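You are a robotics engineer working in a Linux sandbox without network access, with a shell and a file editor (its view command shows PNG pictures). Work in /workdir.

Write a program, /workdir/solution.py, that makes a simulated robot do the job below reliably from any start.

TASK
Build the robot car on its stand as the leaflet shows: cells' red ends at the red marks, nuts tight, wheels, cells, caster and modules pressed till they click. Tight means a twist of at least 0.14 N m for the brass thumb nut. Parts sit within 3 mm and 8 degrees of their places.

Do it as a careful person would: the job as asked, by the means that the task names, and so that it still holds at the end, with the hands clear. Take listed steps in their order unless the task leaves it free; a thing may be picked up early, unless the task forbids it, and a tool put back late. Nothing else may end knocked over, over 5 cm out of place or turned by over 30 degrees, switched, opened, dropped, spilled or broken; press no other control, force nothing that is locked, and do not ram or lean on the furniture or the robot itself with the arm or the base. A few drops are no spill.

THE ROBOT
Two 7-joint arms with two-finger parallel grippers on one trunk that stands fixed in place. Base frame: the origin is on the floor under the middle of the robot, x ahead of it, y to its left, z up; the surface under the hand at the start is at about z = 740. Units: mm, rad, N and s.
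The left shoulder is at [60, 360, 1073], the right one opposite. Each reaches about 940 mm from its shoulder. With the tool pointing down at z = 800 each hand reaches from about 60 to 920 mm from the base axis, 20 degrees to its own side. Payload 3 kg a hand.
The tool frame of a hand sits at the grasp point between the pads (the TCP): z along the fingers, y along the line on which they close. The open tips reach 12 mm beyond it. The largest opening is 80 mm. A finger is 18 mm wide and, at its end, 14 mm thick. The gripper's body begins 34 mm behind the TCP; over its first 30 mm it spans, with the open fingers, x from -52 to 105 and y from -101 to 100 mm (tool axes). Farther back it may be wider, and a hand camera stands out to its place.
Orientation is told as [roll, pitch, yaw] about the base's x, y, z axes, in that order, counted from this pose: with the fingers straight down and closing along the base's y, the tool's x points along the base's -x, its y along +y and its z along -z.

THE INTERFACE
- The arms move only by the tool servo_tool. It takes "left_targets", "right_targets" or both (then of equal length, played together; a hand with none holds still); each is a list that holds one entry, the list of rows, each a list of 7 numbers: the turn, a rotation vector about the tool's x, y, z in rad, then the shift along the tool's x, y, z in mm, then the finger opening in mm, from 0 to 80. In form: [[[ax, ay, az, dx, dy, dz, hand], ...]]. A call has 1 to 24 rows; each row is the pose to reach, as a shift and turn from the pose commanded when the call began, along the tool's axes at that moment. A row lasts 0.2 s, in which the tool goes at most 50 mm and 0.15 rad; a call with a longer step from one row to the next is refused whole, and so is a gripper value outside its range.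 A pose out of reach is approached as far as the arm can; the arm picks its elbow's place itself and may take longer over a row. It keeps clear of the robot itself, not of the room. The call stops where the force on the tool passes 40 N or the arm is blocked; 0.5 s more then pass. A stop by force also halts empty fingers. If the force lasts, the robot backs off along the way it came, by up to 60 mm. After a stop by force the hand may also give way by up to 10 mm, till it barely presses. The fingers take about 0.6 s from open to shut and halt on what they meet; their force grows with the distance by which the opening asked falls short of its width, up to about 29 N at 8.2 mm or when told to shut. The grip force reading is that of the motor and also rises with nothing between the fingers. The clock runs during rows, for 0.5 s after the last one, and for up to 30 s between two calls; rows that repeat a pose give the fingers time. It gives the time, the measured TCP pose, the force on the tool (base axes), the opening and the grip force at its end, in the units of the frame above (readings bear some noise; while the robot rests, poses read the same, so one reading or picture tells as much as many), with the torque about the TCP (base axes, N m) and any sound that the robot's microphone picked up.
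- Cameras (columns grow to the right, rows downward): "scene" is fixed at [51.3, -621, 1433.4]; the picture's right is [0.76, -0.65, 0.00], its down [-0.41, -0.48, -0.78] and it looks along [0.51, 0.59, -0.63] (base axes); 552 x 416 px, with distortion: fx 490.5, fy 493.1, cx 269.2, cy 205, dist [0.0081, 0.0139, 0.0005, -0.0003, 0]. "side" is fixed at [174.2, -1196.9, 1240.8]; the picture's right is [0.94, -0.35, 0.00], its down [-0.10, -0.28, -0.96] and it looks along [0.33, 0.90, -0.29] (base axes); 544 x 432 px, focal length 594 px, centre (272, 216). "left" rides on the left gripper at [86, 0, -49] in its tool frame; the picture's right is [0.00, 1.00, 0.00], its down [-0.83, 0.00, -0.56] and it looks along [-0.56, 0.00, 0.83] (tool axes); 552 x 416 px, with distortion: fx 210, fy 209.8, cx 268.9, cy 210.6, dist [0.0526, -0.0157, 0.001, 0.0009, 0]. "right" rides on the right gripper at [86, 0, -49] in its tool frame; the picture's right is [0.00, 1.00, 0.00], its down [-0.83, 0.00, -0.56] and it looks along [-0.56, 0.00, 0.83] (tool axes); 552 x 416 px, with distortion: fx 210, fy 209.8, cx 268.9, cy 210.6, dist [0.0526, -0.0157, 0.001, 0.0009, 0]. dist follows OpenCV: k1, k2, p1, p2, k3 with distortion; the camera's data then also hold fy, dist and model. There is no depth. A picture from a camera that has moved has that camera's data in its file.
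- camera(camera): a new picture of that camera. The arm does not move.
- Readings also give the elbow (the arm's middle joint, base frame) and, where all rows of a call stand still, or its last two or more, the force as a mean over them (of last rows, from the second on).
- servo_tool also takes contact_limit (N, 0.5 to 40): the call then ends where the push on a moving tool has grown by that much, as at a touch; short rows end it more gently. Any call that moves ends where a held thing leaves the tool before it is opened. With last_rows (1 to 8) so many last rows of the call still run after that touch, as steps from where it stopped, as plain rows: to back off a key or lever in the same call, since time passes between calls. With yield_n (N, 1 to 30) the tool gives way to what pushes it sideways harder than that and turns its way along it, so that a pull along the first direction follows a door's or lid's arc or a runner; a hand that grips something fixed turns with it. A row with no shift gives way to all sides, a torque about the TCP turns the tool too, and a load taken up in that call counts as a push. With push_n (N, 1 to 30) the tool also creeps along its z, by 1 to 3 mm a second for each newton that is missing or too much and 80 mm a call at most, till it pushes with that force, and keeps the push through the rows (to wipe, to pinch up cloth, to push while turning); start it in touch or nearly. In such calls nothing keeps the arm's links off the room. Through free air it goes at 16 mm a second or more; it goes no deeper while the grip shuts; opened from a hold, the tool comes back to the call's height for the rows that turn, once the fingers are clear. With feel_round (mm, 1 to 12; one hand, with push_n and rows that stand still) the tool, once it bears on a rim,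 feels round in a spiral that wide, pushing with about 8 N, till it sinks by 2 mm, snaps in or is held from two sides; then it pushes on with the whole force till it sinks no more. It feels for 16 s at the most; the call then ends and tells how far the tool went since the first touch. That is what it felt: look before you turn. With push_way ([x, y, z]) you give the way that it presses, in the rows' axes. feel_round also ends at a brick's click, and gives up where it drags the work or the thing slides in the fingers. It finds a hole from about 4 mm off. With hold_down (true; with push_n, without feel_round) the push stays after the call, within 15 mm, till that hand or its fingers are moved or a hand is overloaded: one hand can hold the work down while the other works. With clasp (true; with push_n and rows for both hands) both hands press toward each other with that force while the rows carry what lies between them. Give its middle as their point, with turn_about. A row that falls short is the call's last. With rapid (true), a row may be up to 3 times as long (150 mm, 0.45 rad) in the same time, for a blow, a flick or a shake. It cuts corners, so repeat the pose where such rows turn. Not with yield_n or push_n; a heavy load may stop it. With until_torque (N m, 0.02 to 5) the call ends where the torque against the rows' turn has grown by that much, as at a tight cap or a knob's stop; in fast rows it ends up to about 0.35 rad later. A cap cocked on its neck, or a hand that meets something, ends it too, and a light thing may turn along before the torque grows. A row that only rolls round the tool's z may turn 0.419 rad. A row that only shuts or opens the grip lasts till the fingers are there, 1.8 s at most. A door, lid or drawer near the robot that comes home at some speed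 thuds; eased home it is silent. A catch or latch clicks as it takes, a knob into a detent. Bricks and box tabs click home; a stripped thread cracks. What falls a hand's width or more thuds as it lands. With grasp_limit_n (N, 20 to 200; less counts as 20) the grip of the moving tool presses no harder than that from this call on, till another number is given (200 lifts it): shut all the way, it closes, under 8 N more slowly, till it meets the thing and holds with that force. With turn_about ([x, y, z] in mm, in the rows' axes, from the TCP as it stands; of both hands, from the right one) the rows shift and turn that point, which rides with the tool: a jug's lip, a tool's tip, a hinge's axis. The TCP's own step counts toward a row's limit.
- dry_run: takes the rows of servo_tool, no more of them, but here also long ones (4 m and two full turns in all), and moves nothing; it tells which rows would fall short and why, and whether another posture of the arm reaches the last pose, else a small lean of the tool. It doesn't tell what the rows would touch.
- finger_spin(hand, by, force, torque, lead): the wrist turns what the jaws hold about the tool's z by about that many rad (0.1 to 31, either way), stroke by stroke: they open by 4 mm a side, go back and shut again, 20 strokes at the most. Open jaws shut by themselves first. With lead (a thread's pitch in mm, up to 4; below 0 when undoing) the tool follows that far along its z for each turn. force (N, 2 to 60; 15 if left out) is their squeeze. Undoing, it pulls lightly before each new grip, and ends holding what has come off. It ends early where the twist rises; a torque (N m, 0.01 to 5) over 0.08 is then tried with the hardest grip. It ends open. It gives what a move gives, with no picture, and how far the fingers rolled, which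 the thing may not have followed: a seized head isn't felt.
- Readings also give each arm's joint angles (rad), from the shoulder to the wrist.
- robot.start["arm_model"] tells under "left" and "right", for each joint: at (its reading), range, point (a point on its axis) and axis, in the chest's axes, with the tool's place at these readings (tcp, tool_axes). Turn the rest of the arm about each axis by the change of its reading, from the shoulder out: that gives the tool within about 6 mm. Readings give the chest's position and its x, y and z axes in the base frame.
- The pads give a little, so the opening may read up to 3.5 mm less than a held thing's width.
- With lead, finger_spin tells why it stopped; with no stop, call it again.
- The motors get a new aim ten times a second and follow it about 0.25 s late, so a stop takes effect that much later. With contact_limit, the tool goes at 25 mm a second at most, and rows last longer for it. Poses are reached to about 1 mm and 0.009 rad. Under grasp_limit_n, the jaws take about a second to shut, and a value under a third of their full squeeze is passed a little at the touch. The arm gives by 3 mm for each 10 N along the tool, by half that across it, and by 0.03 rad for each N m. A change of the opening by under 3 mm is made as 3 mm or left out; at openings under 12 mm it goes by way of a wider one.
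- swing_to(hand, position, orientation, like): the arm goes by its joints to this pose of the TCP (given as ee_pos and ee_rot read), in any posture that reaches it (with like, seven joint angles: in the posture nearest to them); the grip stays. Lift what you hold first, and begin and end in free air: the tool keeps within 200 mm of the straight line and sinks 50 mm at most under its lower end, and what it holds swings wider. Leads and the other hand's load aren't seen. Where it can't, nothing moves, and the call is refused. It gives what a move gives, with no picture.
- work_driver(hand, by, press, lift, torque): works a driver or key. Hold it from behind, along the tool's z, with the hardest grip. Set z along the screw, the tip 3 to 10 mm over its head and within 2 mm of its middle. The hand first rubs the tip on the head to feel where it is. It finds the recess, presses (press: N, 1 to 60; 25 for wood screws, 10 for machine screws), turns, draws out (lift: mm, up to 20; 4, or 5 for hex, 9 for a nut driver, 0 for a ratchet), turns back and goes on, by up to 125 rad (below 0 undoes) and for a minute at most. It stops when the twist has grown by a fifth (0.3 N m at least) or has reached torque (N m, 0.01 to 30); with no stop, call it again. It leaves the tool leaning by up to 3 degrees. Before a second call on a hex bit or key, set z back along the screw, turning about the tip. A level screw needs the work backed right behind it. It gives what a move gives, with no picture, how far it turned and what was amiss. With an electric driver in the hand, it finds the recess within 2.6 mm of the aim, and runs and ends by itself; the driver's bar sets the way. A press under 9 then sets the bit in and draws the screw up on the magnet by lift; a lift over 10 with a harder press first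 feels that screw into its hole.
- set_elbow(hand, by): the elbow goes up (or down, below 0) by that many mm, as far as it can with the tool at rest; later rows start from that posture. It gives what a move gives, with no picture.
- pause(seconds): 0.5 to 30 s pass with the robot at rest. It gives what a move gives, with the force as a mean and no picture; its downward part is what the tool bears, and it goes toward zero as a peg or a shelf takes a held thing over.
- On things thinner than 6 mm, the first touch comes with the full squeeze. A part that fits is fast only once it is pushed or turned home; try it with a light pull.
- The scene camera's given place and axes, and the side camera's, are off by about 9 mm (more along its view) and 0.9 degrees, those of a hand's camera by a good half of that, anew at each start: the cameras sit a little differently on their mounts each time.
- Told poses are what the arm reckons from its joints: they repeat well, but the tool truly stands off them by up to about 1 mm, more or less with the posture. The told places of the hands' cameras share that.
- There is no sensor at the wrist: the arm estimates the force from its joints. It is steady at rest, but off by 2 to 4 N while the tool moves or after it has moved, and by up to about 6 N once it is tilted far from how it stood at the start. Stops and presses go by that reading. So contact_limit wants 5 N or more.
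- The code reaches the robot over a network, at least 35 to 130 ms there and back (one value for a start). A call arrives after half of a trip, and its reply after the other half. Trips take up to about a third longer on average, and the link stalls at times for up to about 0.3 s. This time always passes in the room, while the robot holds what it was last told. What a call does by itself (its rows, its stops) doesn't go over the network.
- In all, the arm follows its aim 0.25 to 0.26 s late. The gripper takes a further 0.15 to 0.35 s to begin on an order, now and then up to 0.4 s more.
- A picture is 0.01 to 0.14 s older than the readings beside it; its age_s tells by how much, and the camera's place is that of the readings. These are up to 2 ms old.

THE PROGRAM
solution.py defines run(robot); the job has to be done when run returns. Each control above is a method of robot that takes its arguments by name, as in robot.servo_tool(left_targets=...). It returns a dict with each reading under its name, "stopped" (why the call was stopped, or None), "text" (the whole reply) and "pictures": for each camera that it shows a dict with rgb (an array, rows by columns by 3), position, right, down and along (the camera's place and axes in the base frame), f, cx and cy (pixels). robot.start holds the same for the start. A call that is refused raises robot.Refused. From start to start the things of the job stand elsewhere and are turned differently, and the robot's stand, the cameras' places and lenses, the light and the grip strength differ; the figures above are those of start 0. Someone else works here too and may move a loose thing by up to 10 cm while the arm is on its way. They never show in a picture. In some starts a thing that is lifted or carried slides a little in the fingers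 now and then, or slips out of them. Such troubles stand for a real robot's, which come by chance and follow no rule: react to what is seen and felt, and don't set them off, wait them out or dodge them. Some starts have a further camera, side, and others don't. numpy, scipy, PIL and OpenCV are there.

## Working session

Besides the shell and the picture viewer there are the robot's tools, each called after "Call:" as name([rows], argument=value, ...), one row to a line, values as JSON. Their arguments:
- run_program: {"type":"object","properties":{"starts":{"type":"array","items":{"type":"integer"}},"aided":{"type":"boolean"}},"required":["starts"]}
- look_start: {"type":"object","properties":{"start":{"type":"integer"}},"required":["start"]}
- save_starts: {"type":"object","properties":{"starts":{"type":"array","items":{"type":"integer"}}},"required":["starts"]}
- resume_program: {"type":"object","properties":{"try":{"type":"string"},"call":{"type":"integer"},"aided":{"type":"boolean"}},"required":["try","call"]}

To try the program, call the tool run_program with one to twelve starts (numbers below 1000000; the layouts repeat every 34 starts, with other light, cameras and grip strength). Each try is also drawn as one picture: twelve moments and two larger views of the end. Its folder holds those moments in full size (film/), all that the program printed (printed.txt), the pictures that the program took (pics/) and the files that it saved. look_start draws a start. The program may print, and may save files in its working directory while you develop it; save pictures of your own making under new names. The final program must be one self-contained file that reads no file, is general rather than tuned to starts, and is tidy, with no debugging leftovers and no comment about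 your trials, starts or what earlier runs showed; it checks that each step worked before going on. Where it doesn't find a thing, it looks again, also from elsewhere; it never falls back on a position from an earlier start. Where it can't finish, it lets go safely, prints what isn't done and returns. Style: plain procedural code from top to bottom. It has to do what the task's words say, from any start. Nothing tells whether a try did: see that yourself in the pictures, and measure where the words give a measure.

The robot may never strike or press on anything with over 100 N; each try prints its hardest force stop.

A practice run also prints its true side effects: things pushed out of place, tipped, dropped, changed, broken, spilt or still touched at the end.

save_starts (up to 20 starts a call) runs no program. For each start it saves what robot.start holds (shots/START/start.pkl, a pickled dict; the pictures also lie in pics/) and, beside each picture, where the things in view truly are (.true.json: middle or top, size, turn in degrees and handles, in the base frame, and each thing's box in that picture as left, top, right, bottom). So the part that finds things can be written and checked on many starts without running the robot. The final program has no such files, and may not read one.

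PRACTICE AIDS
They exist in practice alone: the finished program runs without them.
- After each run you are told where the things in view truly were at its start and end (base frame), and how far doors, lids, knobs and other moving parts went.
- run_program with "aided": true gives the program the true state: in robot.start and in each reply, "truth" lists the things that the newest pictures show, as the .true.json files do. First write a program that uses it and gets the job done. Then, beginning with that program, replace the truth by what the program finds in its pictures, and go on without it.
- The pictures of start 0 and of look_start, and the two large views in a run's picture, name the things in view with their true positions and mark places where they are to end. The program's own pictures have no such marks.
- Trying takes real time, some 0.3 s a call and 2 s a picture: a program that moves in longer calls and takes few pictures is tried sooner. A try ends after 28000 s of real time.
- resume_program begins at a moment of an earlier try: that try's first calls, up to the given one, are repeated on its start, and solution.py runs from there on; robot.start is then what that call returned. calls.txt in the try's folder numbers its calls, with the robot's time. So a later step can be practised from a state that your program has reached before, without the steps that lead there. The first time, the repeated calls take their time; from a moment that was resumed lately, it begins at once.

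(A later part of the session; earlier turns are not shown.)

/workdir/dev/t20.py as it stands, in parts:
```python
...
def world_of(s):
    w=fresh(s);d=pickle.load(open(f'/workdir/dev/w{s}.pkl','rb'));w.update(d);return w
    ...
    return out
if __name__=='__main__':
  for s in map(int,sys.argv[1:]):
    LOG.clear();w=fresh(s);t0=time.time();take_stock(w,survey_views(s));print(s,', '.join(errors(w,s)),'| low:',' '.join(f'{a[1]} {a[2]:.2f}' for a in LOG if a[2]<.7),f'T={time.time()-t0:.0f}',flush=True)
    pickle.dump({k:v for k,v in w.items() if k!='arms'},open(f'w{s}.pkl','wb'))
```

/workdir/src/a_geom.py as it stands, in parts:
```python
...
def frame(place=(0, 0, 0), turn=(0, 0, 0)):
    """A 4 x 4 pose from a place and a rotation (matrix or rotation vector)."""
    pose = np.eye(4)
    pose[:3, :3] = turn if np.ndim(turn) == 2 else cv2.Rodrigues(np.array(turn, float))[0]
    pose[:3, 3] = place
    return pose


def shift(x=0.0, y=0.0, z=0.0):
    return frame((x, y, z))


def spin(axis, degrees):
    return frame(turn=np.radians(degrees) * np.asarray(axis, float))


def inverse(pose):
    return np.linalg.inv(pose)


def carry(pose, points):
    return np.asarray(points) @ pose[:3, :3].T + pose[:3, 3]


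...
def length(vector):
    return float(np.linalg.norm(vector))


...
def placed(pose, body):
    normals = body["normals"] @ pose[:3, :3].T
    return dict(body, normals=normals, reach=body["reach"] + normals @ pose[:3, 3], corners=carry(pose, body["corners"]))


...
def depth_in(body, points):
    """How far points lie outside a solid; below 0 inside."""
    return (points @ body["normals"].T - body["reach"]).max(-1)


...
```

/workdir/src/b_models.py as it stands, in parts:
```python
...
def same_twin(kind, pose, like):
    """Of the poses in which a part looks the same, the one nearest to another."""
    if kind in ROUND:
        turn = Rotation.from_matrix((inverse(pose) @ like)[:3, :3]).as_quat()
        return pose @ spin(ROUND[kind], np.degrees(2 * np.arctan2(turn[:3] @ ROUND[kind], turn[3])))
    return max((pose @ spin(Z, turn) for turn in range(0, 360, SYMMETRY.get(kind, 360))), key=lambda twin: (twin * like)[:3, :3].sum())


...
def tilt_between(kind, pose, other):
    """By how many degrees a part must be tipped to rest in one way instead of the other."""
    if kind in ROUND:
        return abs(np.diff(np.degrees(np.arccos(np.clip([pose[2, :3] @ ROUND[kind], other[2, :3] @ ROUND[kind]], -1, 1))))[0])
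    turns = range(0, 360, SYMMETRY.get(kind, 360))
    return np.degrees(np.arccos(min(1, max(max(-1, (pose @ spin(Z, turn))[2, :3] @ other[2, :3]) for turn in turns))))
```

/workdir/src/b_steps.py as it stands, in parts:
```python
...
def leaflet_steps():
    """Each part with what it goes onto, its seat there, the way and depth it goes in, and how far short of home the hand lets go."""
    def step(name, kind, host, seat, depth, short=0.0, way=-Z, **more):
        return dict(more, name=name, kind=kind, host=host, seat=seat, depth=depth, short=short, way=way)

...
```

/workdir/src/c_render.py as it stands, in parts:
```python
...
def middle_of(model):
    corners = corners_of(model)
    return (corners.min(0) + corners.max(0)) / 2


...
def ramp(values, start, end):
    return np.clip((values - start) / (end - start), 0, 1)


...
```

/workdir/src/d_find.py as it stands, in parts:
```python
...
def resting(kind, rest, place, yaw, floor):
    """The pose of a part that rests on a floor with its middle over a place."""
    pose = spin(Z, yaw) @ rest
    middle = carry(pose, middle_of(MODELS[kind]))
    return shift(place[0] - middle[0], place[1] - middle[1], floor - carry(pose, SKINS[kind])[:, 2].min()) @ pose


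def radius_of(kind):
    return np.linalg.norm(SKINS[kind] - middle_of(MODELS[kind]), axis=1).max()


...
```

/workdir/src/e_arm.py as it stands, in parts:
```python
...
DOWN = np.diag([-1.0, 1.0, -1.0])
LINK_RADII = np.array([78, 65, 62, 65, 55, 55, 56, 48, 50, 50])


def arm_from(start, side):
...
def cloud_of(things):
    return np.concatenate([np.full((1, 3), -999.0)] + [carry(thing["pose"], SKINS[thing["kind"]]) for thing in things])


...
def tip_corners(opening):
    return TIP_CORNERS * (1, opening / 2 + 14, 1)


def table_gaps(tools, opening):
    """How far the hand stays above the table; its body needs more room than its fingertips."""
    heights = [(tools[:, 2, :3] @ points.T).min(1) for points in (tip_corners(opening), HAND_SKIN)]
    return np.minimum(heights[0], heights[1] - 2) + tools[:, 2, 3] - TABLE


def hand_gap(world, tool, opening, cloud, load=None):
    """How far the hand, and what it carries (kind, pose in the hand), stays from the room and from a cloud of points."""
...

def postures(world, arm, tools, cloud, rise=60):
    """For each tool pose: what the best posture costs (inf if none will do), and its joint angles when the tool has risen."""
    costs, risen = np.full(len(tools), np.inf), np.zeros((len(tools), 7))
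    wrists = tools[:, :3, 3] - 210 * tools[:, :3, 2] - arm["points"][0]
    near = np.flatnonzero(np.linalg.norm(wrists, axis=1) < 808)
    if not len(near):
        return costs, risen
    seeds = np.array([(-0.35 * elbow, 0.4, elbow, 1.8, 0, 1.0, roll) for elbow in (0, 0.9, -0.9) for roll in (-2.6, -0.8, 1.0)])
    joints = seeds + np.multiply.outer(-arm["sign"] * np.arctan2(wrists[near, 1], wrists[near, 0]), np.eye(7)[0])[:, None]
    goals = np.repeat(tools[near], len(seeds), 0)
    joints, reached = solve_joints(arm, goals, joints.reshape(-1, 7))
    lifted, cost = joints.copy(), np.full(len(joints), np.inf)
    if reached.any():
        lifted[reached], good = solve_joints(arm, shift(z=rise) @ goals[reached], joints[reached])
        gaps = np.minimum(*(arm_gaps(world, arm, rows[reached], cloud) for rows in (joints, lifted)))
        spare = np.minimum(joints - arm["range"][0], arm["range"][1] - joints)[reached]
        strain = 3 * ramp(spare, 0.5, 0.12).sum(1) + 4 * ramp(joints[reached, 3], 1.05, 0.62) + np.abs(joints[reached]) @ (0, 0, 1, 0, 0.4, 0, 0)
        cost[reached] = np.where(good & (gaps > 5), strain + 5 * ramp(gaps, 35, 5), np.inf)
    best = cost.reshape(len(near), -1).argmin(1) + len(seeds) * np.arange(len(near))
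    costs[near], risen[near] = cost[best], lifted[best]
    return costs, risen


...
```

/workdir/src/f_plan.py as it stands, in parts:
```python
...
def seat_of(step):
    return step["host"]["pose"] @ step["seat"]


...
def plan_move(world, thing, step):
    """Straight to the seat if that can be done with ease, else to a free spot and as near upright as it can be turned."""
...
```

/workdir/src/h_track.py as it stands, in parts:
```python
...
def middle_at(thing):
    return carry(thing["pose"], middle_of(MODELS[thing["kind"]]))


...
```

Call:
resume_program(try="015_start6", call=505)

```text
start 6: the program ran to its end; ended at 987 s after 6 calls; force stops 0; side effects: none; picture: runs/016_start6/film.png
truly, at the start (base frame, mm): gear motor middle [524.0, 342.0, 751.0], turned -15.0 degrees; gear motor middle [618.0, -169.0, 751.0], turned 33.0 degrees; upper deck middle [647.0, 124.0, 762.0], turned -90.0 degrees; lithium cell middle [417.0, 243.0, 749.0], turned -150.0 degrees; lithium cell middle [632.0, 234.0, 756.0], turned -25.0 degrees; ball caster middle [709.0, 234.0, 765.0], turned -90.0 degrees; car wheel middle [847.0, 378.0, 750.0], turned 8.0 degrees; car wheel middle [713.0, -135.0, 750.0], turned -14.0 degrees; brass thumb nut middle [776.0, -204.0, 747.0], turned 115.0 degrees; brass thumb nut middle [787.0, -259.0, 747.0], turned 77.0 degrees; car controller middle [715.0, -375.0, 747.0], turned -83.0 degrees; steering servo middle [442.0, -8.0, 747.0], turned 11.0 degrees; headlamp middle [636.0, -382.0, 746.0], turned -103.0 degrees; headlamp middle [739.0, -281.0, 746.0], turned 66.0 degrees; car buzzer middle [875.0, -316.0, 747.0], turned 170.0 degrees; radio module middle [929.0, -310.0, 744.0], turned 59.0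 degrees
truly, at the end (base frame, mm): gear motor middle [689.0, 25.0, 778.0], turned -1.0 degrees; gear motor middle [688.0, -68.0, 778.0], turned -1.0 degrees; upper deck middle [652.0, -21.0, 794.0], turned -90.0 degrees; lithium cell middle [683.0, -34.0, 776.0], turned -90.0 degrees; lithium cell middle [683.0, -9.0, 776.0], turned -90.0 degrees; ball caster middle [589.0, -20.0, 767.0], turned -176.0 degrees; car wheel middle [708.0, -86.0, 777.0], turned 0.0 degrees; car wheel middle [710.0, 43.0, 777.0], turned -2.0 degrees; brass thumb nut middle [626.0, -21.0, 801.0], turned -93.0 degrees; brass thumb nut middle [787.0, -259.0, 747.0], turned 77.0 degrees; car controller middle [715.0, -375.0, 747.0], turned -83.0 degrees; steering servo middle [442.0, -8.0, 747.0], turned 11.0 degrees; headlamp middle [636.0, -382.0, 746.0], turned -103.0 degrees; headlamp middle [739.0, -281.0, 746.0], turned 66.0 degrees; car buzzer middle [875.0, -316.0, 747.0], turned 170.0 degrees; radio module middle [929.0, -310.0, 744.0], turned 59.0 degrees
start 890.1 [626.4, -21.7, 811.8] [-0.002, 0.017, -1.697] [-1.2, 0.7, -0.2] [-0.19, -0.17, 0.02] 31.8 STOP None ['stopped', 'text', 't', 'fingers rolled', 'strokes', 'pictures', 'arm_model'] '0]]\nfingers rolled: 16.232\nstrokes: 6'
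spin 917.5 [626.6, -21.0, 811.8] [0.007, 0.009, -0.283] [-0.5, 0.1, -0.8] [-0.04, -0.17, -0.04] 31.8 STOP the twist at the wrist rose to the torque asked for ['stopped', 'text', 't', 'fingers rolled', 'strokes', 'pictures'] '0]]\nfingers rolled: 2.723\nstrokes: 3\nstopped: the twist at the wrist rose to the torque asked for'
spin 981.1 [625.6, -20.9, 812.6] [0.0, -0.002, 2.833] [-0.7, -0.3, 0.0] [0.01, -0.09, -0.11] 31.8 STOP the twist at the wrist rose to the torque asked for ['stopped', 'text', 't', 'fingers rolled', 'strokes', 'pictures'] '0]]\nfingers rolled: 9.32\nstrokes: 7\nstopped: the twist at the wrist rose to the torque asked for'
shut 982.7 [625.6, -20.9, 812.6] [0.0, -0.002, 2.833] [-0.7, -0.4, 0.0] [0.02, -0.09, -0.1] 19.6 STOP None ['stopped', 'text', 't', 'pictures'] '0]]'
turn 983.9 [625.5, -20.8, 812.6] [0.0, -0.002, 2.81] [-0.5, -0.1, -0.3] [-0.04, -0.22, -0.06] 19.6 STOP stopped in row 3 (right hand): the torque grew by the amount asked; the commanded pose is now the measured one ['stopped', 'text', 't', 'pictures'] '0]]\nstopped in row 3 (right hand): the torque grew by the amount asked; the commanded pose is now the measured one'
turn 985.0 [625.5, -20.8, 812.6] [0.0, 0.0, 2.8] [-0.5, -0.6, -0.6] [0.11, -0.11, -0.05] 19.6 STOP stopped in row 3 (right hand): the torque grew by the amount asked; the commanded pose is now the measured one ['stopped', 'text', 't', 'pictures'] '0]]\nstopped in row 3 (right hand): the torque grew by the amount asked; the commanded pose is now the measured one'
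open 986.6 [625.5, -20.8, 812.6] [0.0, 0.0, 2.801] [-0.4, -0.5, -0.9] [0.1, -0.12, -0.01] 31.8 STOP None ['stopped', 'text', 't', 'pictures'] '0]]'
```

```bash
cd /workdir
cat > solution.py <<'E'
def run(robot):
    def p(tag, r):
        print(tag, r['t'], r['right_ee_pos'][2], r['right_ee_rot'][2], r['right_moment'][2], r['right_finger_gap'], r['right_gripper_force'], (r['stopped'] or '')[:45], r.get('fingers rolled'), r['text'].split('heard')[1:])
        return r
    p('shut', robot.servo_tool(right_targets=[[[0,0,0,0,0,0,0]]*3]))
    for lim in (0.05, 0.1, 0.15):
        p(f'loose {lim}', robot.servo_tool(right_targets=[[[0,0,0.02*i,0,0,0,0] for i in range(1,13)]], until_torque=lim))
    p('open', robot.servo_tool(right_targets=[[[0,0,0,0,0,0,32]]*3]))
    p('spin', robot.finger_spin(hand='right', by=12, force=30, torque=0.2, lead=0.8))
    p('shut', robot.servo_tool(right_targets=[[[0,0,0,0,0,0,0]]*3]))
    for k in range(12):
        p('turn', robot.servo_tool(right_targets=[[[0,0,0.02*i,0,0,0,0] for i in (1,2,2)]]))
    p('open', robot.servo_tool(right_targets=[[[0,0,0,0,0,0,32]]*3]))
E
```

```text
(no output)
```

Call:
resume_program(try="015_start6", call=505)

```text
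start 6: the program ran to its end; ended at 941 s after 20 calls; force stops 0; side effects: car deck is still touched; picture: runs/017_start6/film.png
truly, at the start (base frame, mm): gear motor middle [524.0, 342.0, 751.0], turned -15.0 degrees; gear motor middle [618.0, -169.0, 751.0], turned 33.0 degrees; upper deck middle [647.0, 124.0, 762.0], turned -90.0 degrees; lithium cell middle [417.0, 243.0, 749.0], turned -150.0 degrees; lithium cell middle [632.0, 234.0, 756.0], turned -25.0 degrees; ball caster middle [709.0, 234.0, 765.0], turned -90.0 degrees; car wheel middle [847.0, 378.0, 750.0], turned 8.0 degrees; car wheel middle [713.0, -135.0, 750.0], turned -14.0 degrees; brass thumb nut middle [776.0, -204.0, 747.0], turned 115.0 degrees; brass thumb nut middle [787.0, -259.0, 747.0], turned 77.0 degrees; car controller middle [715.0, -375.0, 747.0], turned -83.0 degrees; steering servo middle [442.0, -8.0, 747.0], turned 11.0 degrees; headlamp middle [636.0, -382.0, 746.0], turned -103.0 degrees; headlamp middle [739.0, -281.0, 746.0], turned 66.0 degrees; car buzzer middle [875.0, -316.0, 747.0], turned 170.0 degrees; radio module middle [929.0, -310.0, 744.0], turned 59.0 degrees
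truly, at the end (base frame, mm): gear motor middle [689.0, 25.0, 778.0], turned -1.0 degrees; gear motor middle [687.0, -68.0, 778.0], turned -1.0 degrees; upper deck middle [653.0, -21.0, 794.0], turned -91.0 degrees; ball caster middle [589.0, -20.0, 767.0], turned -176.0 degrees; car wheel middle [708.0, -87.0, 777.0], turned 0.0 degrees; car wheel middle [710.0, 42.0, 777.0], turned -2.0 degrees; brass thumb nut middle [626.0, -21.0, 801.0], turned -114.0 degrees; brass thumb nut middle [787.0, -259.0, 747.0], turned 77.0 degrees; car controller middle [715.0, -375.0, 747.0], turned -83.0 degrees; steering servo middle [442.0, -8.0, 747.0], turned 11.0 degrees; headlamp middle [636.0, -382.0, 746.0], turned -103.0 degrees; headlamp middle [739.0, -281.0, 746.0], turned 66.0 degrees; car buzzer middle [875.0, -316.0, 747.0], turned 170.0 degrees; radio module middle [929.0, -310.0, 744.0], turned 59.0 degrees; motor shield middle [676.0, -266.0, 753.0], turned 31.0 degrees; distance sensor middle [454.0, -177.0, 747.0], turned 17.0 degrees
shut 891.7 811.8 -1.697 0.02 19.6 34.6  None []
loose 0.05 892.7 811.8 -1.703 -0.09 19.6 35.5 stopped in row 2 (right hand): the torque gre None []
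loose 0.1 894.0 811.8 -1.744 0.07 19.6 34.6 stopped in row 3 (right hand): the torque gre None []
loose 0.15 897.4 811.8 -1.983 -0.22 19.6 34.8  None []
open 898.9 811.8 -1.983 -0.21 31.8 0.1  None []
spin 922.5 811.4 -0.359 -0.07 31.8 0.1 the twist at the wrist rose to the torque ask 1.117 []
shut 924.1 811.4 -0.36 -0.07 19.6 35.0  None []
turn 925.4 811.4 -0.401 -0.07 19.6 35.0  None []
turn 926.6 811.2 -0.438 0.09 19.6 34.5  None []
turn 928.0 811.3 -0.475 0.06 19.6 35.1  None []
turn 929.4 811.2 -0.511 0.03 19.6 34.5  None []
turn 930.6 811.2 -0.558 0.27 19.6 35.1  None []
turn 931.8 811.2 -0.595 0.27 19.9 34.8  None []
turn 933.1 811.2 -0.639 -0.04 19.9 35.2  None []
turn 934.4 811.2 -0.679 0.0 19.9 35.1  None []
turn 935.6 811.2 -0.717 -0.01 19.9 34.8  None []
turn 936.9 811.2 -0.759 0.0 19.9 34.9  None []
turn 938.1 811.2 -0.798 0.08 19.9 34.7  None []
turn 939.4 811.2 -0.841 -0.03 19.9 34.6  None []
open 941.0 811.2 -0.841 -0.14 31.8 0.0  None []
```

```bash
cd /workdir; cat > solution.py <<'E'
def run(robot):
    def p(tag, r):
        t = robot.camera(camera='right')['truth']
        t = t['things'] if isinstance(t, dict) else t
        nut = [x for x in t if 'nut' in x['name'] and x['centre'][2] > 780]
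        deck = [x['yaw'] for x in t if 'deck' in x['name']]
        print(tag, r['t'], r['right_ee_pos'][2], r['right_ee_rot'][2], r['right_moment'][2], r['right_finger_gap'], (r['stopped'] or '')[:30], r.get('fingers rolled'), r.get('strokes'), r['text'].split('heard')[1:], [(x['yaw'], x['foot_top_z']) for x in nut], deck)
        return nut
    print(p('up', robot.servo_tool(right_targets=[[[0,0,0,0,0,-1.5,32]]*3])))
    for torque in (0.05, 0.1, 0.14, 0.2, 0.25, 0.3, 0.4, 0.5, 0.7):
        p(f'spin {torque}', robot.finger_spin(hand='right', by=3, force=30, torque=torque, lead=0.8))
E
```

```text
(no output)
```

Call:
resume_program(try="015_start6", call=505, aided=true)

```text
start 6: the program ran to its end; ended at 1058 s after 20 calls; force stops 0; side effects: none; picture: runs/018_start6/film.png
truly, at the start (base frame, mm): gear motor middle [524.0, 342.0, 751.0], turned -15.0 degrees; gear motor middle [618.0, -169.0, 751.0], turned 33.0 degrees; upper deck middle [647.0, 124.0, 762.0], turned -90.0 degrees; lithium cell middle [417.0, 243.0, 749.0], turned -150.0 degrees; lithium cell middle [632.0, 234.0, 756.0], turned -25.0 degrees; ball caster middle [709.0, 234.0, 765.0], turned -90.0 degrees; car wheel middle [847.0, 378.0, 750.0], turned 8.0 degrees; car wheel middle [713.0, -135.0, 750.0], turned -14.0 degrees; brass thumb nut middle [776.0, -204.0, 747.0], turned 115.0 degrees; brass thumb nut middle [787.0, -259.0, 747.0], turned 77.0 degrees; car controller middle [715.0, -375.0, 747.0], turned -83.0 degrees; steering servo middle [442.0, -8.0, 747.0], turned 11.0 degrees; headlamp middle [636.0, -382.0, 746.0], turned -103.0 degrees; headlamp middle [739.0, -281.0, 746.0], turned 66.0 degrees; car buzzer middle [875.0, -316.0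, 747.0], turned 170.0 degrees; radio module middle [929.0, -310.0, 744.0], turned 59.0 degrees
truly, at the end (base frame, mm): gear motor middle [689.0, 25.0, 778.0], turned -1.0 degrees; gear motor middle [687.0, -68.0, 778.0], turned -1.0 degrees; upper deck middle [652.0, -21.0, 794.0], turned -91.0 degrees; lithium cell middle [683.0, -9.0, 776.0], turned -90.0 degrees; ball caster middle [589.0, -20.0, 767.0], turned -176.0 degrees; car wheel middle [708.0, -87.0, 777.0], turned 0.0 degrees; car wheel middle [710.0, 42.0, 777.0], turned -2.0 degrees; brass thumb nut middle [626.0, -21.0, 801.0], turned -102.0 degrees; brass thumb nut middle [787.0, -259.0, 747.0], turned 77.0 degrees; car controller middle [715.0, -375.0, 747.0], turned -83.0 degrees; steering servo middle [442.0, -8.0, 747.0], turned 11.0 degrees; headlamp middle [636.0, -382.0, 746.0], turned -103.0 degrees; headlamp middle [739.0, -281.0, 746.0], turned 66.0 degrees; car buzzer middle [875.0, -316.0, 747.0], turned 170.0 degrees; radio module middle [929.0, -310.0, 744.0], turned 59.0 degrees; motor shield middle [676.0, -266.0, 753.0], turned 31.0 degrees
up 891.3 813.0 -1.697 -0.04 31.8  None None [] [(8.0, [794.0, 808.0])] [-89.0]
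[{'name': 'brass thumb nut', 'centre': [626.0, -21.0, 801.0], 'size': [21.0, 21.0, 14.0], 'yaw': 8.0, 'tilt': 0, 'foot_top_z': [794.0, 808.0]}]
spin 0.05 914.1 812.4 0.295 -0.11 31.8 the twist at the wrist rose to 1.117 3 [] [(-58.0, [794.0, 808.0])] [-89.0]
spin 0.1 927.0 812.3 0.033 -0.09 31.8 the twist at the wrist rose to 0.035 2 [] [(-74.0, [794.0, 808.0])] [-89.0]
spin 0.14 939.6 812.2 -0.161 0.08 31.8 the twist at the wrist rose to 0.035 2 [] [(-83.0, [794.0, 808.0])] [-89.0]
spin 0.2 952.3 812.1 -0.38 -0.09 31.8 the twist at the wrist rose to 0.035 2 [] [(-94.0, [794.0, 808.0])] [-88.0]
spin 0.25 966.6 812.1 -0.96 -0.07 31.8 the twist at the wrist rose to 0.506 2 [] [(-97.0, [794.0, 808.0])] [-91.0]
spin 0.3 991.7 812.4 -0.817 0.06 31.8  3.002 3 [] [(-99.0, [794.0, 808.0])] [-90.0]
spin 0.4 1016.5 812.7 -0.679 0.15 32.2  3.002 3 [] [(-100.0, [794.0, 808.0])] [-91.0]
spin 0.5 1034.1 812.9 -1.574 -0.19 31.8  3.002 2 [] [(-101.0, [794.0, 808.0])] [-91.0]
spin 0.7 1057.7 813.2 -1.436 0.07 31.8  3.002 3 [] [(-102.0, [794.0, 808.0])] [-91.0]
```

```bash
cd /workdir
cd dev; export OMP_NUM_THREADS=1 OPENBLAS_NUM_THREADS=1
cat > t17.py <<'E'
from t20 import *
le=lambda T:np.degrees(np.arccos(min(1,-T[2,2])))*np.sign(-T[2,0])
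def apply_set(w,th,p):
    y=max(range(0,360,5),key=lambda y:np.trace((spin(Z,y)@p['rest']@inverse(same_twin(th['kind'],p['goal'],spin(Z,y)@p['rest'])))[:3,:3]));th['pose']=resting(th['kind'],p['rest'],carry(p['goal'],middle_of(MODELS[th['kind']])),y,740);th['moved']=1
if __name__=='__main__':
  for s in map(int,sys.argv[1:]):
    w=world_of(s);named={'chassis':w['car']};out=[];t0=time.time()
    for st in leaflet_steps():
        st['host']=named[st['host']];seat=seat_of(st);c=[t for t in w['things'] if t['kind']==st['kind'] and t['state']=='loose']
        if not c: out.append(st['name']+' none');continue
        th=min(c,key=lambda t:length(t['pose'][:3,3]-seat[:3,3])+(10*tilt_between('motor',t['pose'],seat) if t['kind']=='motor' else 0));txt=st['name'].replace('left ','L').replace('right ','R')[:5];bad=False
        for a in range(4):
            t=time.time();p=plan_move(w,th,st)
            if p is None: txt+=f" FAIL{tuple(int(v) for v in carry(inverse(w['car']['pose']),middle_at(th))[:2])}";bad=True;break
            bad|=p['cost']>22 or a>1
            if 'goal' in p:
                txt+=f" {p['arm']['side'][0]}{le(p['pose']@p['grip']):.0f}>{le(p['goal']@p['grip']):.0f}[{p['cost']:.0f}]";apply_set(w,th,p)
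            else: txt+=f" {p['arm']['side'][0].upper()}{le(p['pose']@p['grip']):.0f}>{le(st['host']['pose']@p['seat']@p['grip']):.0f}[{p['cost']:.0f}]";break
        th['pose']=seat;th['state']='fitted';named[st['name']]=th
        if bad: out.append(txt)
    print(s,w['car']['pose'][:2,3].round(),'; '.join(out),f'T={time.time()-t0:.0f}',flush=True)
E
(python t17.py $(seq 0 2 33) > /tmp/a.txt 2>&1 &  python t17.py $(seq 1 2 33) > /tmp/b.txt 2>&1; wait); sort -n /tmp/a.txt /tmp/b.txt | cut -c1-330
```

```text
0 [676. -20.] radio r-46>-46[7] r32>-56[8] R0>0[2]; Llamp l0>-0[1] r32>-52[6] R0>0[5]; Rlamp FAIL(194, -303); sonar FAIL(0, -81) T=16
1 [726.  79.] caste FAIL(37, 291); front FAIL(88, -53); radio r10>10[3] l32>-56[10] L0>0[2]; buzze FAIL(121, -143); Llamp r-0>0[1] l32>-52[6] L0>0[5] T=18
2 [675. -69.] contr FAIL(105, 5); sonar r0>0[1] l-40>38[13] L0>0[1] T=21
3 [676.  31.] rear  FAIL(125, -69); servo r-46>-46[4] r32>-53[6] R0>0[2]; radio r-20>-20[4] l-49>36[10] R0>0[2] T=21
4 [675. -70.] caste FAIL(-44, 365); front FAIL(110, -28); radio r0>-0[3] l32>-56[8] L0>0[2]; Llamp r0>-0[1] l32>-52[7] R0>0[5] T=23
5 [675. -70.] deck r32>32[4] l-20>-20[3] l-20>-20[3] l-20>-20[3]; radio r10>10[2] l32>-56[8] L0>0[2]; drive FAIL(116, -13) T=20
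6 [675. -20.] radio FAIL(252, -289); buzze FAIL(197, -297) T=16
7 [675.  29.] front FAIL(97, -41); radio r10>10[3] l32>-56[8] R0>0[2]; buzze FAIL(66, -86) T=20
8 [726. -20.] caste FAIL(-79, 288); Rcell FAIL(-98, 390); radio FAIL(194, -322); buzze FAIL(114, 6) T=19
9 [726.  81.] caste FAIL(25, 308); Rcell FAIL(-176, 353); front FAIL(91, -88); servo l0>-0[1] r32>-53[3] R0>0[2]; radio FAIL(181, -257) T=17
10 [676. -19.] caste FAIL(68, 316); radio r-0>0[1] l32>-56[8] R0>0[2]; buzze FAIL(99, -81) T=15
11 [675. -69.] servo r-0>-0[3] l32>-53[3] L0>0[3]; radio FAIL(217, -425); buzze FAIL(114, 37); Rlamp r-10>-10[2] r32>-52[9] L0>0[5] T=15
12 [675. -20.] radio r-0>-0[1] l-49>36[11] L0>0[2]; sonar FAIL(-185, -26) T=15
13 [726. -70.] deck r-30>-30[4] l-20>-20[3] l-20>-20[3] l-20>-20[3]; servo FAIL(114, -85); radio r0>-0[1] l32>-56[8] R0>0[2]; buzze FAIL(97, 10) T=15
14 [677.  31.] caster none; front FAIL(117, -96); servo r-0>-0[1] l32>-53[4] L0>0[2]; buzze r10>10[2] l32>-52[7] L0>0[5] T=16
15 [676. -70.] Lcell FAIL(-207, 370); front FAIL(105, -87); radio r0>-0[3] l32>-56[8] L0>0[2]; sonar FAIL(20, -130) T=17
16 [777. -20.] rear  FAIL(102, -127); servo r27>27[2] l-49>36[4] R0>0[2]; buzze r-0>0[1] l32>-52[6] R0>0[5] T=13
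17 [676. -70.] caste FAIL(-36, 323); front FAIL(126, -95); contr FAIL(38, 87); Rlamp r32>32[7] l32>-52[7] R0>0[5] T=17
18 [725. -20.] caste FAIL(63, 290); Rcell FAIL(37, 435); radio FAIL(179, -386); buzze l20>20[2] l32>-52[7] R0>0[5]; Llamp FAIL(-25, -105); Rlamp FAIL(93, 18) T=12
19 [726.  29.] Lcell FAIL(-178, 289); rear  FAIL(121, -50); contr FAIL(105, 19); radio FAIL(195, -275); Llamp r0>0[1] l-49>35[7] L0>0[5] T=17
20 [676.  30.] front FAIL(112, -2); rear  FAIL(112, -112); radio r-0>-0[1] l32>-56[7] L0>0[2]; Llamp FAIL(-156, -38); sonar r-0>-0[1] l30>-57[5] L0>0[1] T=21
21 [677.  31.] caste FAIL(74, 304); rear  FAIL(110, -57); servo r-0>-0[1] l32>-53[3] L0>0[2]; radio r10>10[2] r32>-56[12] R0>0[3]; Llamp l0>-0[1] l32>-52[7] L0>0[5] T=20
22 [676. -20.] deck l27>27[4] l-20>-20[4] l-20>-20[3] l-20>-20[3]; front FAIL(128, -29); sonar r-20>-20[9] l-46>38[6] L0>0[1] T=19
23 [677.  30.] caste FAIL(28, 262); deck r32>32[3] l-20>-20[3] l-20>-20[3] l-20>-20[3]; Rlamp FAIL(66, -85) T=18
24 [726. -70.] caste FAIL(63, 369); front FAIL(96, -20); sonar FAIL(101, -98) T=15
25 [775. -70.] deck l30>30[3] r-20>-20[3] l-20>-20[3] l-20>-20[3]; servo r30>30[8] l32>-53[3] R0>0[2]; radio r-49>-49[15] l32>-56[10] R0>0[3]; Llamp FAIL(124, -103); Rlamp r-10>-10[2] l32>-52[6] L0>0[5] T=17
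26 [676. -20.] deck r-30>-30[4] l-20>-20[3] l-20>-20[3] l-20>-20[3]; front FAIL(124, -69); Rlamp FAIL(173, -254) T=20
27 [676. -68.] caste FAIL(91, 368); front FAIL(125, -98); contr FAIL(258, -373); radio r-0>-0[1] l32>-56[8] L0>0[2] T=17
28 [677.  80.] deck l10>10[5] r-20>-20[3] l-20>-20[3] l-20>-20[3]; buzze r10>10[2] l-46>35[10] R0>0[5] T=20
29 [726. -19.] front FAIL(120, -37); radio FAIL(201, -324); Llamp r30>30[5] l-49>35[7] R0>0[5] T=14
30 [775. -71.] caste FAIL(-92, 265); radio FAIL(108, -402); Llamp FAIL(-165, -13); Rlamp FAIL(139, -246) T=14
31 [675. -70.] caster none; Lcell FAIL(69, 289) T=14
32 [676. -70.] buzze r0>0[1] l32>-52[7] L0>0[5] T=17
33 [676.  30.] caste FAIL(30, 349); rear  FAIL(108, -52); servo FAIL(-148, -8) T=21
```

```bash
cd /workdir; cp src/f_plan.py dev/f_plan_old.txt; cat > src/f_plan.py <<'E'


# ---------------------------------------------------------------- choosing grips

# The grips in which a part is fitted: the line the pads close on, the part's width there, the height of the point between them,
# the places to choose from (along the part's x, and how low the fingertips go), and groups of leans of the tool.
UPRIGHT = [(0, 7, -7, 14, -14, 21, -21)]
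GRIPS = {
    "caster": (X, 17.9, 11, [(0, 4.2)], [(0, 12, -12, 22, -22), (40, 36, 44), (-57, -53, -61)]),
    "cell": (Y, 17.8, 0, [(0, -3), (-11, -3), (11, -3), (-20, -3), (20, -3)], UPRIGHT),
    "motor": (Y, 19, 0, [(6, 4.5), (14, 4.5), (22, 4.5)], UPRIGHT),
    "wheel": (X, 57.7, 11, [(0, 1.8)], [(33, 30, 27), (90, 80, 70), (-90, -80, -70)]),
    "deck": (Y, 58, 0, [(-30, -3), (-30, 1.5), (-52, -3), (-78, -3), (-97, 0)], UPRIGHT),
    "nut": (X, 21.3, 10, [(0, 7.5)], [(0, 8, -8, 12, -12, 16, -16, 20, -20)]),
    "servo": (Y, 31, 25, [(0, 13.5)], UPRIGHT),
    "controller": (Y, 52.6, 10, [(-6, 7.2)], UPRIGHT),
    "radio": (X, 18, 20, [(0, 10)], UPRIGHT),
    "buzzer": (X, 13.6, 14, [(0, 8.5)], UPRIGHT),
    "lamp": (Y, 11.9, 15, [(0, 8.5)], UPRIGHT),
    "driver": (Y, 21.7, 20, [(2.2, 12)], UPRIGHT),
    "sonar": (Y, 44.9, 20, [(2, 14)], UPRIGHT),
}
# Where it can be held to fetch it or turn it over: point, closing line, width.
HOLDS = {
    "caster": [((0, 0, 13), X, 17.9), ((0, 0, 1.5), X, 27.8), ((0, 0, -10), X, 18.7), ((0, 0, -1), Z, 35.3)],
    "cell": [((0, 0, 0), Y, 17.8), ((-22, 0, 0), Y, 17.8), ((22, 0, 0), Y, 17.8), ((0, 0, 0), X, 64.6)],
    "motor": [((8, 0, 0), Y, 19), ((8, 0, 0), Z, 22), ((0, 0, 0), X, 63.8), ((-14, 0, 0), Y, 17.8)],
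    "wheel": [((0, 0, 10), X, 57.7), ((0, 22, 9.6), Z, 19.6)],
    "deck": [((-30, 0, 4), Y, 58), ((-70, 0, 4), Y, 58), ((49, 0, 4), Y, 58)],
    "nut": [((0, 0, 10), X, 21.3), ((0, 0, 7), Z, 14)],
    "servo": [((0, 0, 17), Y, 31), ((0, 0, 14), X, 12), ((0, 0, 17), Z, 33.9)],
    "controller": [((-6, 0, 10), Y, 52.6), ((0, 0, 6), X, 66.6)],
    "radio": [((0, 0, 18), X, 18), ((0, 0, 17), Y, 6.3), ((0, 0, 16.4), Z, 32.8)],
    "buzzer": [((0, 0, 14), X, 13.6), ((0, 0, 14), Y, 13.6), ((0, 0, 9.5), Z, 19)],
    "lamp": [((-2.7, 0, 14.5), X, 17.3), ((0, 0, 14.5), Y, 11.9), ((0, 0, 10.5), Z, 20.9)],
    "driver": [((2.2, 0, 20), Y, 21.7), ((0, 0, 10), Y, 51.6), ((0, 0, 10), X, 48), ((2.2, 0, 23), X, 19.8)],
    "sonar": [((2, 0, 20), Y, 44.9), ((2, 0, 14.5), Z, 28.9), ((-1.5, 0, 20), X, 13.6)],
}
HOLD_LEANS = (0, 10, -10, 20, -20, 27, -30, 30, 32, -40, -46, -49, -51)
RISE = 60


def hand_pose(point, closing, up, lean):
    """A tool pose with its pads on a point. It comes from above and leans about the closing line, camera down for a lean over 0."""
    down = closing * (up @ closing) - up
    down = down / length(down)
    return frame(point, np.c_[np.cross(closing, down), closing, down]) @ spin(Y, -lean) @ shift(z=-3.4)


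def opening_for(kind, width, skew=0):
    """How far the fingers stand open as they come down round a part."""
    return min(80, width + (13 if kind == "caster" else 8) + skew // 3)


def lowest_tip(tool, up, opening):
    return (carry(tool, tip_corners(opening)) @ up).min()


def twins(kind, pose, rolls=(0,)):
    """The poses in which a part looks the same. Those of a round part offer a level grip, or one rolled by so many degrees."""
    if kind not in ROUND:
        return [pose @ spin(Z, turn) for turn in range(0, 360, SYMMETRY.get(kind, 360))]
    axis, closing, up = ROUND[kind], GRIPS[kind][0], pose[2, :3]
    if abs(up @ axis) > 0.9:
        return [pose @ spin(axis, turn) for turn in range(0, 360, 15)]
    level = np.degrees(np.arctan2(-up @ closing, up @ np.cross(axis, closing)))
    poses = [pose @ spin(axis, level + half + roll) for roll in rolls for half in (0, 180)]
    return [pose for pose in poses if kind != "cell" or pose[2, 2] > 0]


def floor_at(world, kind, place):
    """The height of what a part at this place would rest on."""
    if kind == "deck" and "board" not in world:
        return TABLE + 18
    on_board = "board" in world and depth_in(placed(world["board"]["pose"], MODELS["board"][0]), np.r_[place[:2], TABLE + 3]) < 0
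    return TABLE + (0 if not on_board else 18 if kind == "deck" else 6)


def ranked_poses(world, arm, tools, openings, cloud, extra=0.0, back=None, rise=RISE):
    """Goes through the tool poses that can be reached with room to spare, the cheap ones first: (cost, index, the posture above)."""
    tools = np.array(tools).reshape(-1, 4, 4)
    openings, extra = (np.broadcast_to(values, len(tools)) for values in (openings, extra))
    least = extra + 4 * ramp(wrist_reach(arm, tools), 740, LONGEST)
    queue = [k for k in np.argsort(least) if wrist_reach(arm, tools[k:k + 1]) < LONGEST and table_gaps(tools[k:k + 1], openings[k]) >= 1.2]
    ready = []
    while queue or ready:
        batch = {}
        while queue and len(batch) < 10 and not (ready and ready[0][0] < least[queue[0]] + 1):
            k = queue.pop(0)
            gap = np.inf
            for way in [0 * Z, 25 * Z] if back is None else [0 * Z, back, back + 25 * Z]:
                gap = min(gap, hand_gap(world, frame(way) @ tools[k], openings[k], cloud)) if gap >= 1 else gap
            if gap >= 1:
                batch[k] = extra[k] + 6 * ramp(gap, 4, 1) + ramp(gap, 15, 4)
        if batch:
            found = zip(batch, *postures(world, arm, tools[list(batch)], cloud, rise))
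            ready = sorted(ready + [(batch[k] + cost, k, joints) for k, cost, joints in found if cost < np.inf], key=lambda option: option[0])
        elif ready:
            yield ready.pop(0)


def best_pose(*arguments, **options):
    return next(ranked_poses(*arguments, **options), (np.inf, None, None))


def seat_of(step):
    return step["host"]["pose"] @ step["seat"]


def cloud_without(world, thing):
    return cloud_of([other for other in world["things"] if other is not thing and other["state"] not in ("held", "lost")])


def fitting_grips(step):
    """The tool poses, in the part's axes, by which it can be put into its seat; each with its cost."""
    closing, width, height, places, leans = GRIPS[step["kind"]]
    up = (-step["way"] @ seat_of(step)[:3, :3]).round()
    signs = (1,) if step["kind"] in ROUND and step["kind"] != "cell" else (1, -1)
    for (k, (x, level)), group, sign in itertools.product(enumerate(places), leans, signs):
        for lean in group:
            grip = hand_pose((x, 0, height), sign * closing, up, lean)
            yield frame(up * (level - lowest_tip(grip, up, width))) @ grip, 0.25 * abs(lean - group[0]) + k


def seat_options(world, step, arm, grip, cloud):
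    """The best way for a hand to stand at the seat: (cost, the seat's twin in its host's axes, posture)."""
    kind = step["kind"]
    seats = twins(kind, seat_of(step), step.get("rolls", (0,)))
    tools = [frame(-step["way"] * step["short"]) @ twin @ grip for twin in seats]
    back = -step["way"] * (step["depth"] + 10) if step["way"][2] == 0 else None
    cost, k, joints = best_pose(world, arm, tools, GRIPS[kind][1] + 4, cloud, 6 * np.abs([tool[2, 1] for tool in tools]), back)
    return cost, None if k is None else inverse(step["host"]["pose"]) @ seats[k], joints


def plan_fitting(world, thing, step):
    """The best way to take a part from where it lies straight to its seat, or None."""
    kind, best = thing["kind"], {"cost": np.inf}
    cloud, without, width = cloud_without(world, None), cloud_without(world, thing), GRIPS[thing["kind"]][1]
    poses = twins(kind, thing["pose"]) if kind in ROUND else [thing["pose"]]
    options = [(pose, grip, cost + 30 * abs((pose @ grip)[2, 1])) for grip, cost in fitting_grips(step) for pose in poses]
    for arm in world["arms"].values():
        tried = set()
        for take, k, above in ranked_poses(world, arm, [pose @ grip for pose, grip, _ in options], opening_for(kind, width), cloud,
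                                           np.array([cost for _, _, cost in options])):
            pose, grip, _ = options[k]
            if take >= best["cost"] - 1:
                break
            if id(grip) not in tried:
                tried.add(id(grip))
                put, seat, over = seat_options(world, step, arm, grip, without)
                if take + put < best["cost"]:
                    best = {"cost": take + put, "arm": arm, "pose": pose, "take": grip, "grip": grip, "width": width,
                            "opening": opening_for(kind, width), "above": above, "seat": seat, "over": over}
    return best if "arm" in best else None


def free_spots(world, thing):
    """Clear places on the robot's side of the car, with the cost of each."""
    car = world["car"]["pose"][:2, 3]
    grid = np.array([(x, y) for x in np.arange(max(410, car[0] - 310), car[0] - 100, 15) for y in np.arange(-420, 421, 15)])
    room = cKDTree(cloud_without(world, thing)[::4, :2]).query(grid)[0] - radius_of(thing["kind"])
    costs = 14 * ramp(room, 120, 30) + 8 * ramp(np.linalg.norm(grid - car + (40, 0), axis=1), 220, 160)
    costs += np.abs(grid - (470, np.clip(thing["pose"][1, 3], -120, 120))).sum(1) / 70
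    spots = []
    for k in np.argsort(costs):
        if len(spots) < 5 and room[k] > 25 and all(length(grid[k] - other) > 70 for other, _ in spots):
            spots.append((grid[k], costs[k] - costs.min()))
    return spots


def standing_goal(kind, rest, grip, opening):
    """A pose on the table near to a way of resting, in which a hand with this grip clears the table; and how far it is tipped."""
    rests = [twin for twin in twins(kind, rest)[:4] if abs((twin @ grip)[2, 1]) < 0.35 and (twin @ grip)[2, 2] < 0]
    for tilt, twin in itertools.product((0, 3, -3, 6, -6, 9, -9, 12, -12), rests):
        goal = resting(kind, spin((twin @ grip)[:3, 1], tilt) @ twin, (0, 0), 0, TABLE)
        if table_gaps((shift(z=0.5) @ goal @ grip)[None], opening)[0] >= 1.2:
            return goal, abs(tilt)
    return None, None


def spot_options(world, arm, grip, opening, goal, spots, cloud):
    """The best spot and heading at which to put a part down: (cost, its pose there, posture)."""
    goals = [shift(*spot) @ spin(Z, yaw) @ goal for spot, _ in spots for yaw in range(0, 360, 30)]
    cost, k, over = best_pose(world, arm, [shift(z=0.6) @ place @ grip for place in goals], opening, cloud, np.repeat([cost for _, cost in spots], 12))
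    return cost, None if k is None else goals[k], over


def holding_grips(world, thing, rest):
    """The ways to take hold of a part as it lies, so that it can be put down to rest in a given way.

    The hand may come somewhat askew: the part turns straight as the fingers shut.
    """
    kind = thing["kind"]
    floor = floor_at(world, kind, middle_at(thing))
    upright = kind in ROUND and abs(thing["pose"][2, :3] @ ROUND[kind]) > 0.9
    for pose in twins(kind, thing["pose"]) if kind in ROUND else [thing["pose"]]:
        for (k, (point, closing, width)), sign, lean in itertools.product(enumerate(HOLDS[kind]), (1,) if upright else (1, -1), HOLD_LEANS):
            line, pivot = sign * pose[:3, :3] @ closing, frame(carry(pose, point))
            if abs(line[2]) > 0.45:
                continue
            tool = hand_pose(pivot[:3, 3], line, Z, lean)
            tool[2, 3] += max(0, floor + 1.5 - lowest_tip(tool, Z, opening_for(kind, width)))
            goal, tilt = standing_goal(kind, rest, inverse(pose) @ tool, opening_for(kind, width))
            for yaw, roll in itertools.product((0,) if upright or width > 60 else (0, 12, -12, 24, -24), (0, 8, -8, 15, -15)):
                if goal is None or abs(roll) * width > 400:
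                    continue
                opening = opening_for(kind, width, abs(yaw) + abs(roll))
                skew = pivot @ spin(Z, yaw) @ spin(np.cross(line, Z), roll) @ inverse(pivot)
                raised = shift(z=max(0, floor + 1.5 - lowest_tip(skew @ tool, Z, opening)))
                yield {"cost": 0.04 * abs(lean) + 0.5 * tilt + 0.2 * abs(yaw) + 0.5 * abs(roll) + 0.7 * k, "pose": pose, "width": width, "goal": goal,
                       "opening": opening, "take": inverse(pose) @ raised @ skew @ tool, "grip": inverse(pose) @ raised @ tool}


def plan_setting(world, thing, rest):
    """The best way to put a part down on a free spot so that it rests in a given way, or None."""
    options, best = list(holding_grips(world, thing, rest)), {"cost": np.inf}
    cloud, without, spots = cloud_without(world, None), cloud_without(world, thing), free_spots(world, thing)
    tools, openings, costs = ([option["pose"] @ option["take"] for option in options], [option["opening"] for option in options],
                              np.array([option["cost"] for option in options]))
    for arm in world["arms"].values():
        for take, k, above in itertools.islice(ranked_poses(world, arm, tools, openings, cloud, costs), 6):
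            if take >= best["cost"] - 2:
                break
            put, goal, over = spot_options(world, arm, options[k]["grip"], openings[k], options[k]["goal"], spots, without)
            if take + put < best["cost"]:
                best = dict(options[k], cost=take + put, arm=arm, above=above, goal=goal, rest=rest, over=over)
    return best if "arm" in best else None


def better_rests(thing, home):
    """The ways of resting that leave a part no farther from its home position than it is, the nearest first."""
    kind = thing["kind"]
    rests = [rest for rest, _, _ in KINDS[kind][1] if tilt_between(kind, rest, home) < tilt_between(kind, thing["pose"], home) + 12]
    rests.append(min((rest for rest, _, _ in KINDS[kind][1]), key=lambda rest: tilt_between(kind, rest, thing["pose"])))
    return sorted({id(rest): rest for rest in rests}.values(),
                  key=lambda rest: tilt_between(kind, rest, home) + 0.1 * tilt_between(kind, rest, thing["pose"]))


def plan_fetch(world, thing, home):
    """To a free spot, and as near to its home position as the part can be turned with ease."""
    best = None
    for rest in better_rests(thing, home):
        setting = plan_setting(world, thing, rest)
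        if setting and (not best or setting["cost"] < best["cost"] - 8):
            best = setting
        if best and best["cost"] < 14:
            break
    return best


def plan_move(world, thing, step):
    """Straight to the seat if that can be done with ease, else to a free spot first."""
    fitting = plan_fitting(world, thing, step)
    if fitting and (fitting["cost"] < 16 or thing.get("moved")):
        return fitting
    setting = plan_fetch(world, thing, step.get("home", LEVEL))
    return setting if setting and (not fitting or setting["cost"] < fitting["cost"] - 4) else fitting
E
python - <<'E'
s=open('/workdir/src/e_arm.py').read()
s=s.replace('''LINK_RADII = np.array([78, 65, 62, 65, 55, 55, 56, 48, 50, 50])
''','''LINK_RADII = np.array([78, 65, 62, 65, 55, 55, 56, 48, 50, 50])
LONGEST = 806
''')
s=s.replace('''def postures(world, arm, tools, cloud, rise=60):
    """For each tool pose: what the best posture costs (inf if none will do), and its joint angles when the tool has risen."""
    costs, risen = np.full(len(tools), np.inf), np.zeros((len(tools), 7))
    wrists = tools[:, :3, 3] - 210 * tools[:, :3, 2] - arm["points"][0]
    near = np.flatnonzero(np.linalg.norm(wrists, axis=1) < 808)
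    if not len(near):
        return costs, risen
    seeds = np.array([(-0.35 * elbow, 0.4, elbow, 1.8, 0, 1.0, roll) for elbow in (0, 0.9, -0.9) for roll in (-2.6, -0.8, 1.0)])
    joints = seeds + np.multiply.outer(-arm["sign"] * np.arctan2(wrists[near, 1], wrists[near, 0]), np.eye(7)[0])[:, None]
    goals = np.repeat(tools[near], len(seeds), 0)
''','''def wrists_of(arm, tools):
    """Where the wrist stands for each tool pose, seen from the shoulder."""
    return tools[:, :3, 3] - 210 * tools[:, :3, 2] - arm["points"][0]


def wrist_reach(arm, tools):
    return np.linalg.norm(wrists_of(arm, tools), axis=1)


def postures(world, arm, tools, cloud, rise):
    """For each tool pose: what the best posture costs (inf if none will do), and its joint angles when the tool has risen."""
    wrists = wrists_of(arm, tools)
    seeds = np.array([(-0.35 * elbow, 0.4, elbow, 1.8, 0, 1.0, roll) for elbow in (0, 0.9, -0.9) for roll in (-2.6, -0.8, 1.0)])
    joints = seeds + np.multiply.outer(-arm["sign"] * np.arctan2(wrists[:, 1], wrists[:, 0]), np.eye(7)[0])[:, None]
    goals = np.repeat(tools, len(seeds), 0)
''')
s=s.replace('''    best = cost.reshape(len(near), -1).argmin(1) + len(seeds) * np.arange(len(near))
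    costs[near], risen[near] = cost[best], lifted[best]
    return costs, risen
''','''    best = cost.reshape(len(tools), -1).argmin(1) + len(seeds) * np.arange(len(tools))
    return cost[best], lifted[best]
''')
open('/workdir/src/e_arm.py','w').write(s)
E
cd dev; export OMP_NUM_THREADS=1 OPENBLAS_NUM_THREADS=1
cat > t25.py <<'E'
# can every part be fetched at the very start?
from t17 import *
HOME={st['kind']:st.get('home',LEVEL) for st in leaflet_steps()}
for s in map(int,sys.argv[1:]):
    w=world_of(s);out=[];t0=time.time()
    for th in w['things']:
        if th['state']!='loose': continue
        rest=min((r for r,_,_ in KINDS[th['kind']][1]),key=lambda r:tilt_between(th['kind'],r,th['pose']))
        p=plan_setting(w,th,rest)
        if p is None or p['cost']>13: out.append(f"{th['kind']}{tuple(int(v) for v in carry(inverse(w['car']['pose']),middle_at(th))[:2])} "+('FAIL' if p is None else f"{p['cost']:.0f}"))
    print(s,w['car']['pose'][:2,3].round(),'; '.join(out),f'T={time.time()-t0:.0f}',flush=True)
E
python -m cProfile -s cumtime t25.py 1 | head -40 | cut -c1-150
```

```text
1 [726.  79.] nut(88, -53) 15 T=20
         9112751 function calls (9098065 primitive calls) in 20.755 seconds

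   Ordered by: cumulative time

   ncalls  tottime  percall  cumtime  percall filename:lineno(function)
    391/1    0.004    0.000   20.758   20.758 {built-in method builtins.exec}
        1    0.022    0.022   20.758   20.758 t25.py:1(<module>)
       18    0.050    0.003   20.036    1.113 f_plan.py:214(plan_setting)
      117    0.181    0.002   14.980    0.128 f_plan.py:79(ranked_poses)
     3065    2.867    0.001   10.629    0.003 e_arm.py:106(hand_gap)
   243104    5.652    0.000    5.652    0.000 {method 'reduce' of 'numpy.ufunc' objects}
    23392    0.448    0.000    4.826    0.000 f_plan.py:188(holding_grips)
    13104    0.007    0.000    3.373    0.000 _methods.py:66(_all)
     6130    0.007    0.000    3.367    0.001 {method 'all' of 'numpy.ndarray' objects}
       94    0.015    0.000    3.174    0.034 e_arm.py:132(postures)
      170    0.591    0.003    2.706    0.016 e_arm.py:44(solve_joints)
    29590    0.572    0.000    2.425    0.000 a_geom.py:136(depth_in)
    46675    0.025    0.000    1.937    0.000 {method 'max' of 'numpy.ndarray' objects}
    46872    0.015    0.000    1.913    0.000 _methods.py:41(_amax)
       19    0.008    0.000    1.764    0.093 f_plan.py:181(spot_options)
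    98/97    0.000    0.000    1.716    0.018 {built-in method builtins.next}
       19    0.000    0.000    1.715    0.090 f_plan.py:102(best_pose)
   133376    0.387    0.000    1.568    0.000 a_geom.py:16(frame)
    29479    0.434    0.000    1.369    0.000 numeric.py:1556(cross)
    47046    1.324    0.000    1.332    0.000 a_geom.py:36(carry)
    89211    0.231    0.000    1.224    0.000 a_geom.py:28(spin)
       56    0.004    0.000    1.190    0.021 __init__.py:1(<module>)
    75554    0.067    0.000    1.031    0.000 a_geom.py:32(inverse)
     3472    0.731    0.000    0.992    0.000 e_arm.py:31(chain)
    75554    0.432    0.000    0.954    0.000 _linalg.py:557(inv)
    92044    0.261    0.000    0.952    0.000 numeric.py:1482(moveaxis)
     2366    0.054    0.000    0.917    0.000 f_plan.py:171(standing_goal)
    472/1    0.003    0.000    0.686    0.686 <frozen importlib._bootstrap>:1349(_find_and_load)
    471/1    0.002    0.000    0.686    0.686 <frozen importlib._bootstrap>:1304(_find_and_load_unlocked)
    452/1    0.002    0.000    0.686    0.686 <frozen importlib._bootstrap>:911(_load_unlocked)
    367/1    0.001    0.000    0.685    0.685 <frozen importlib._bootstrap_external>:1017(exec_module)
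   1113/3    0.003    0.000    0.685    0.228 <frozen importlib._bootstrap>:480(_call_with_frames_removed)
        1    0.000    0.000    0.684    0.684 t17.py:1(<module>)
        1    0.000    0.000    0.684    0.684 t20.py:1(<module>)
```

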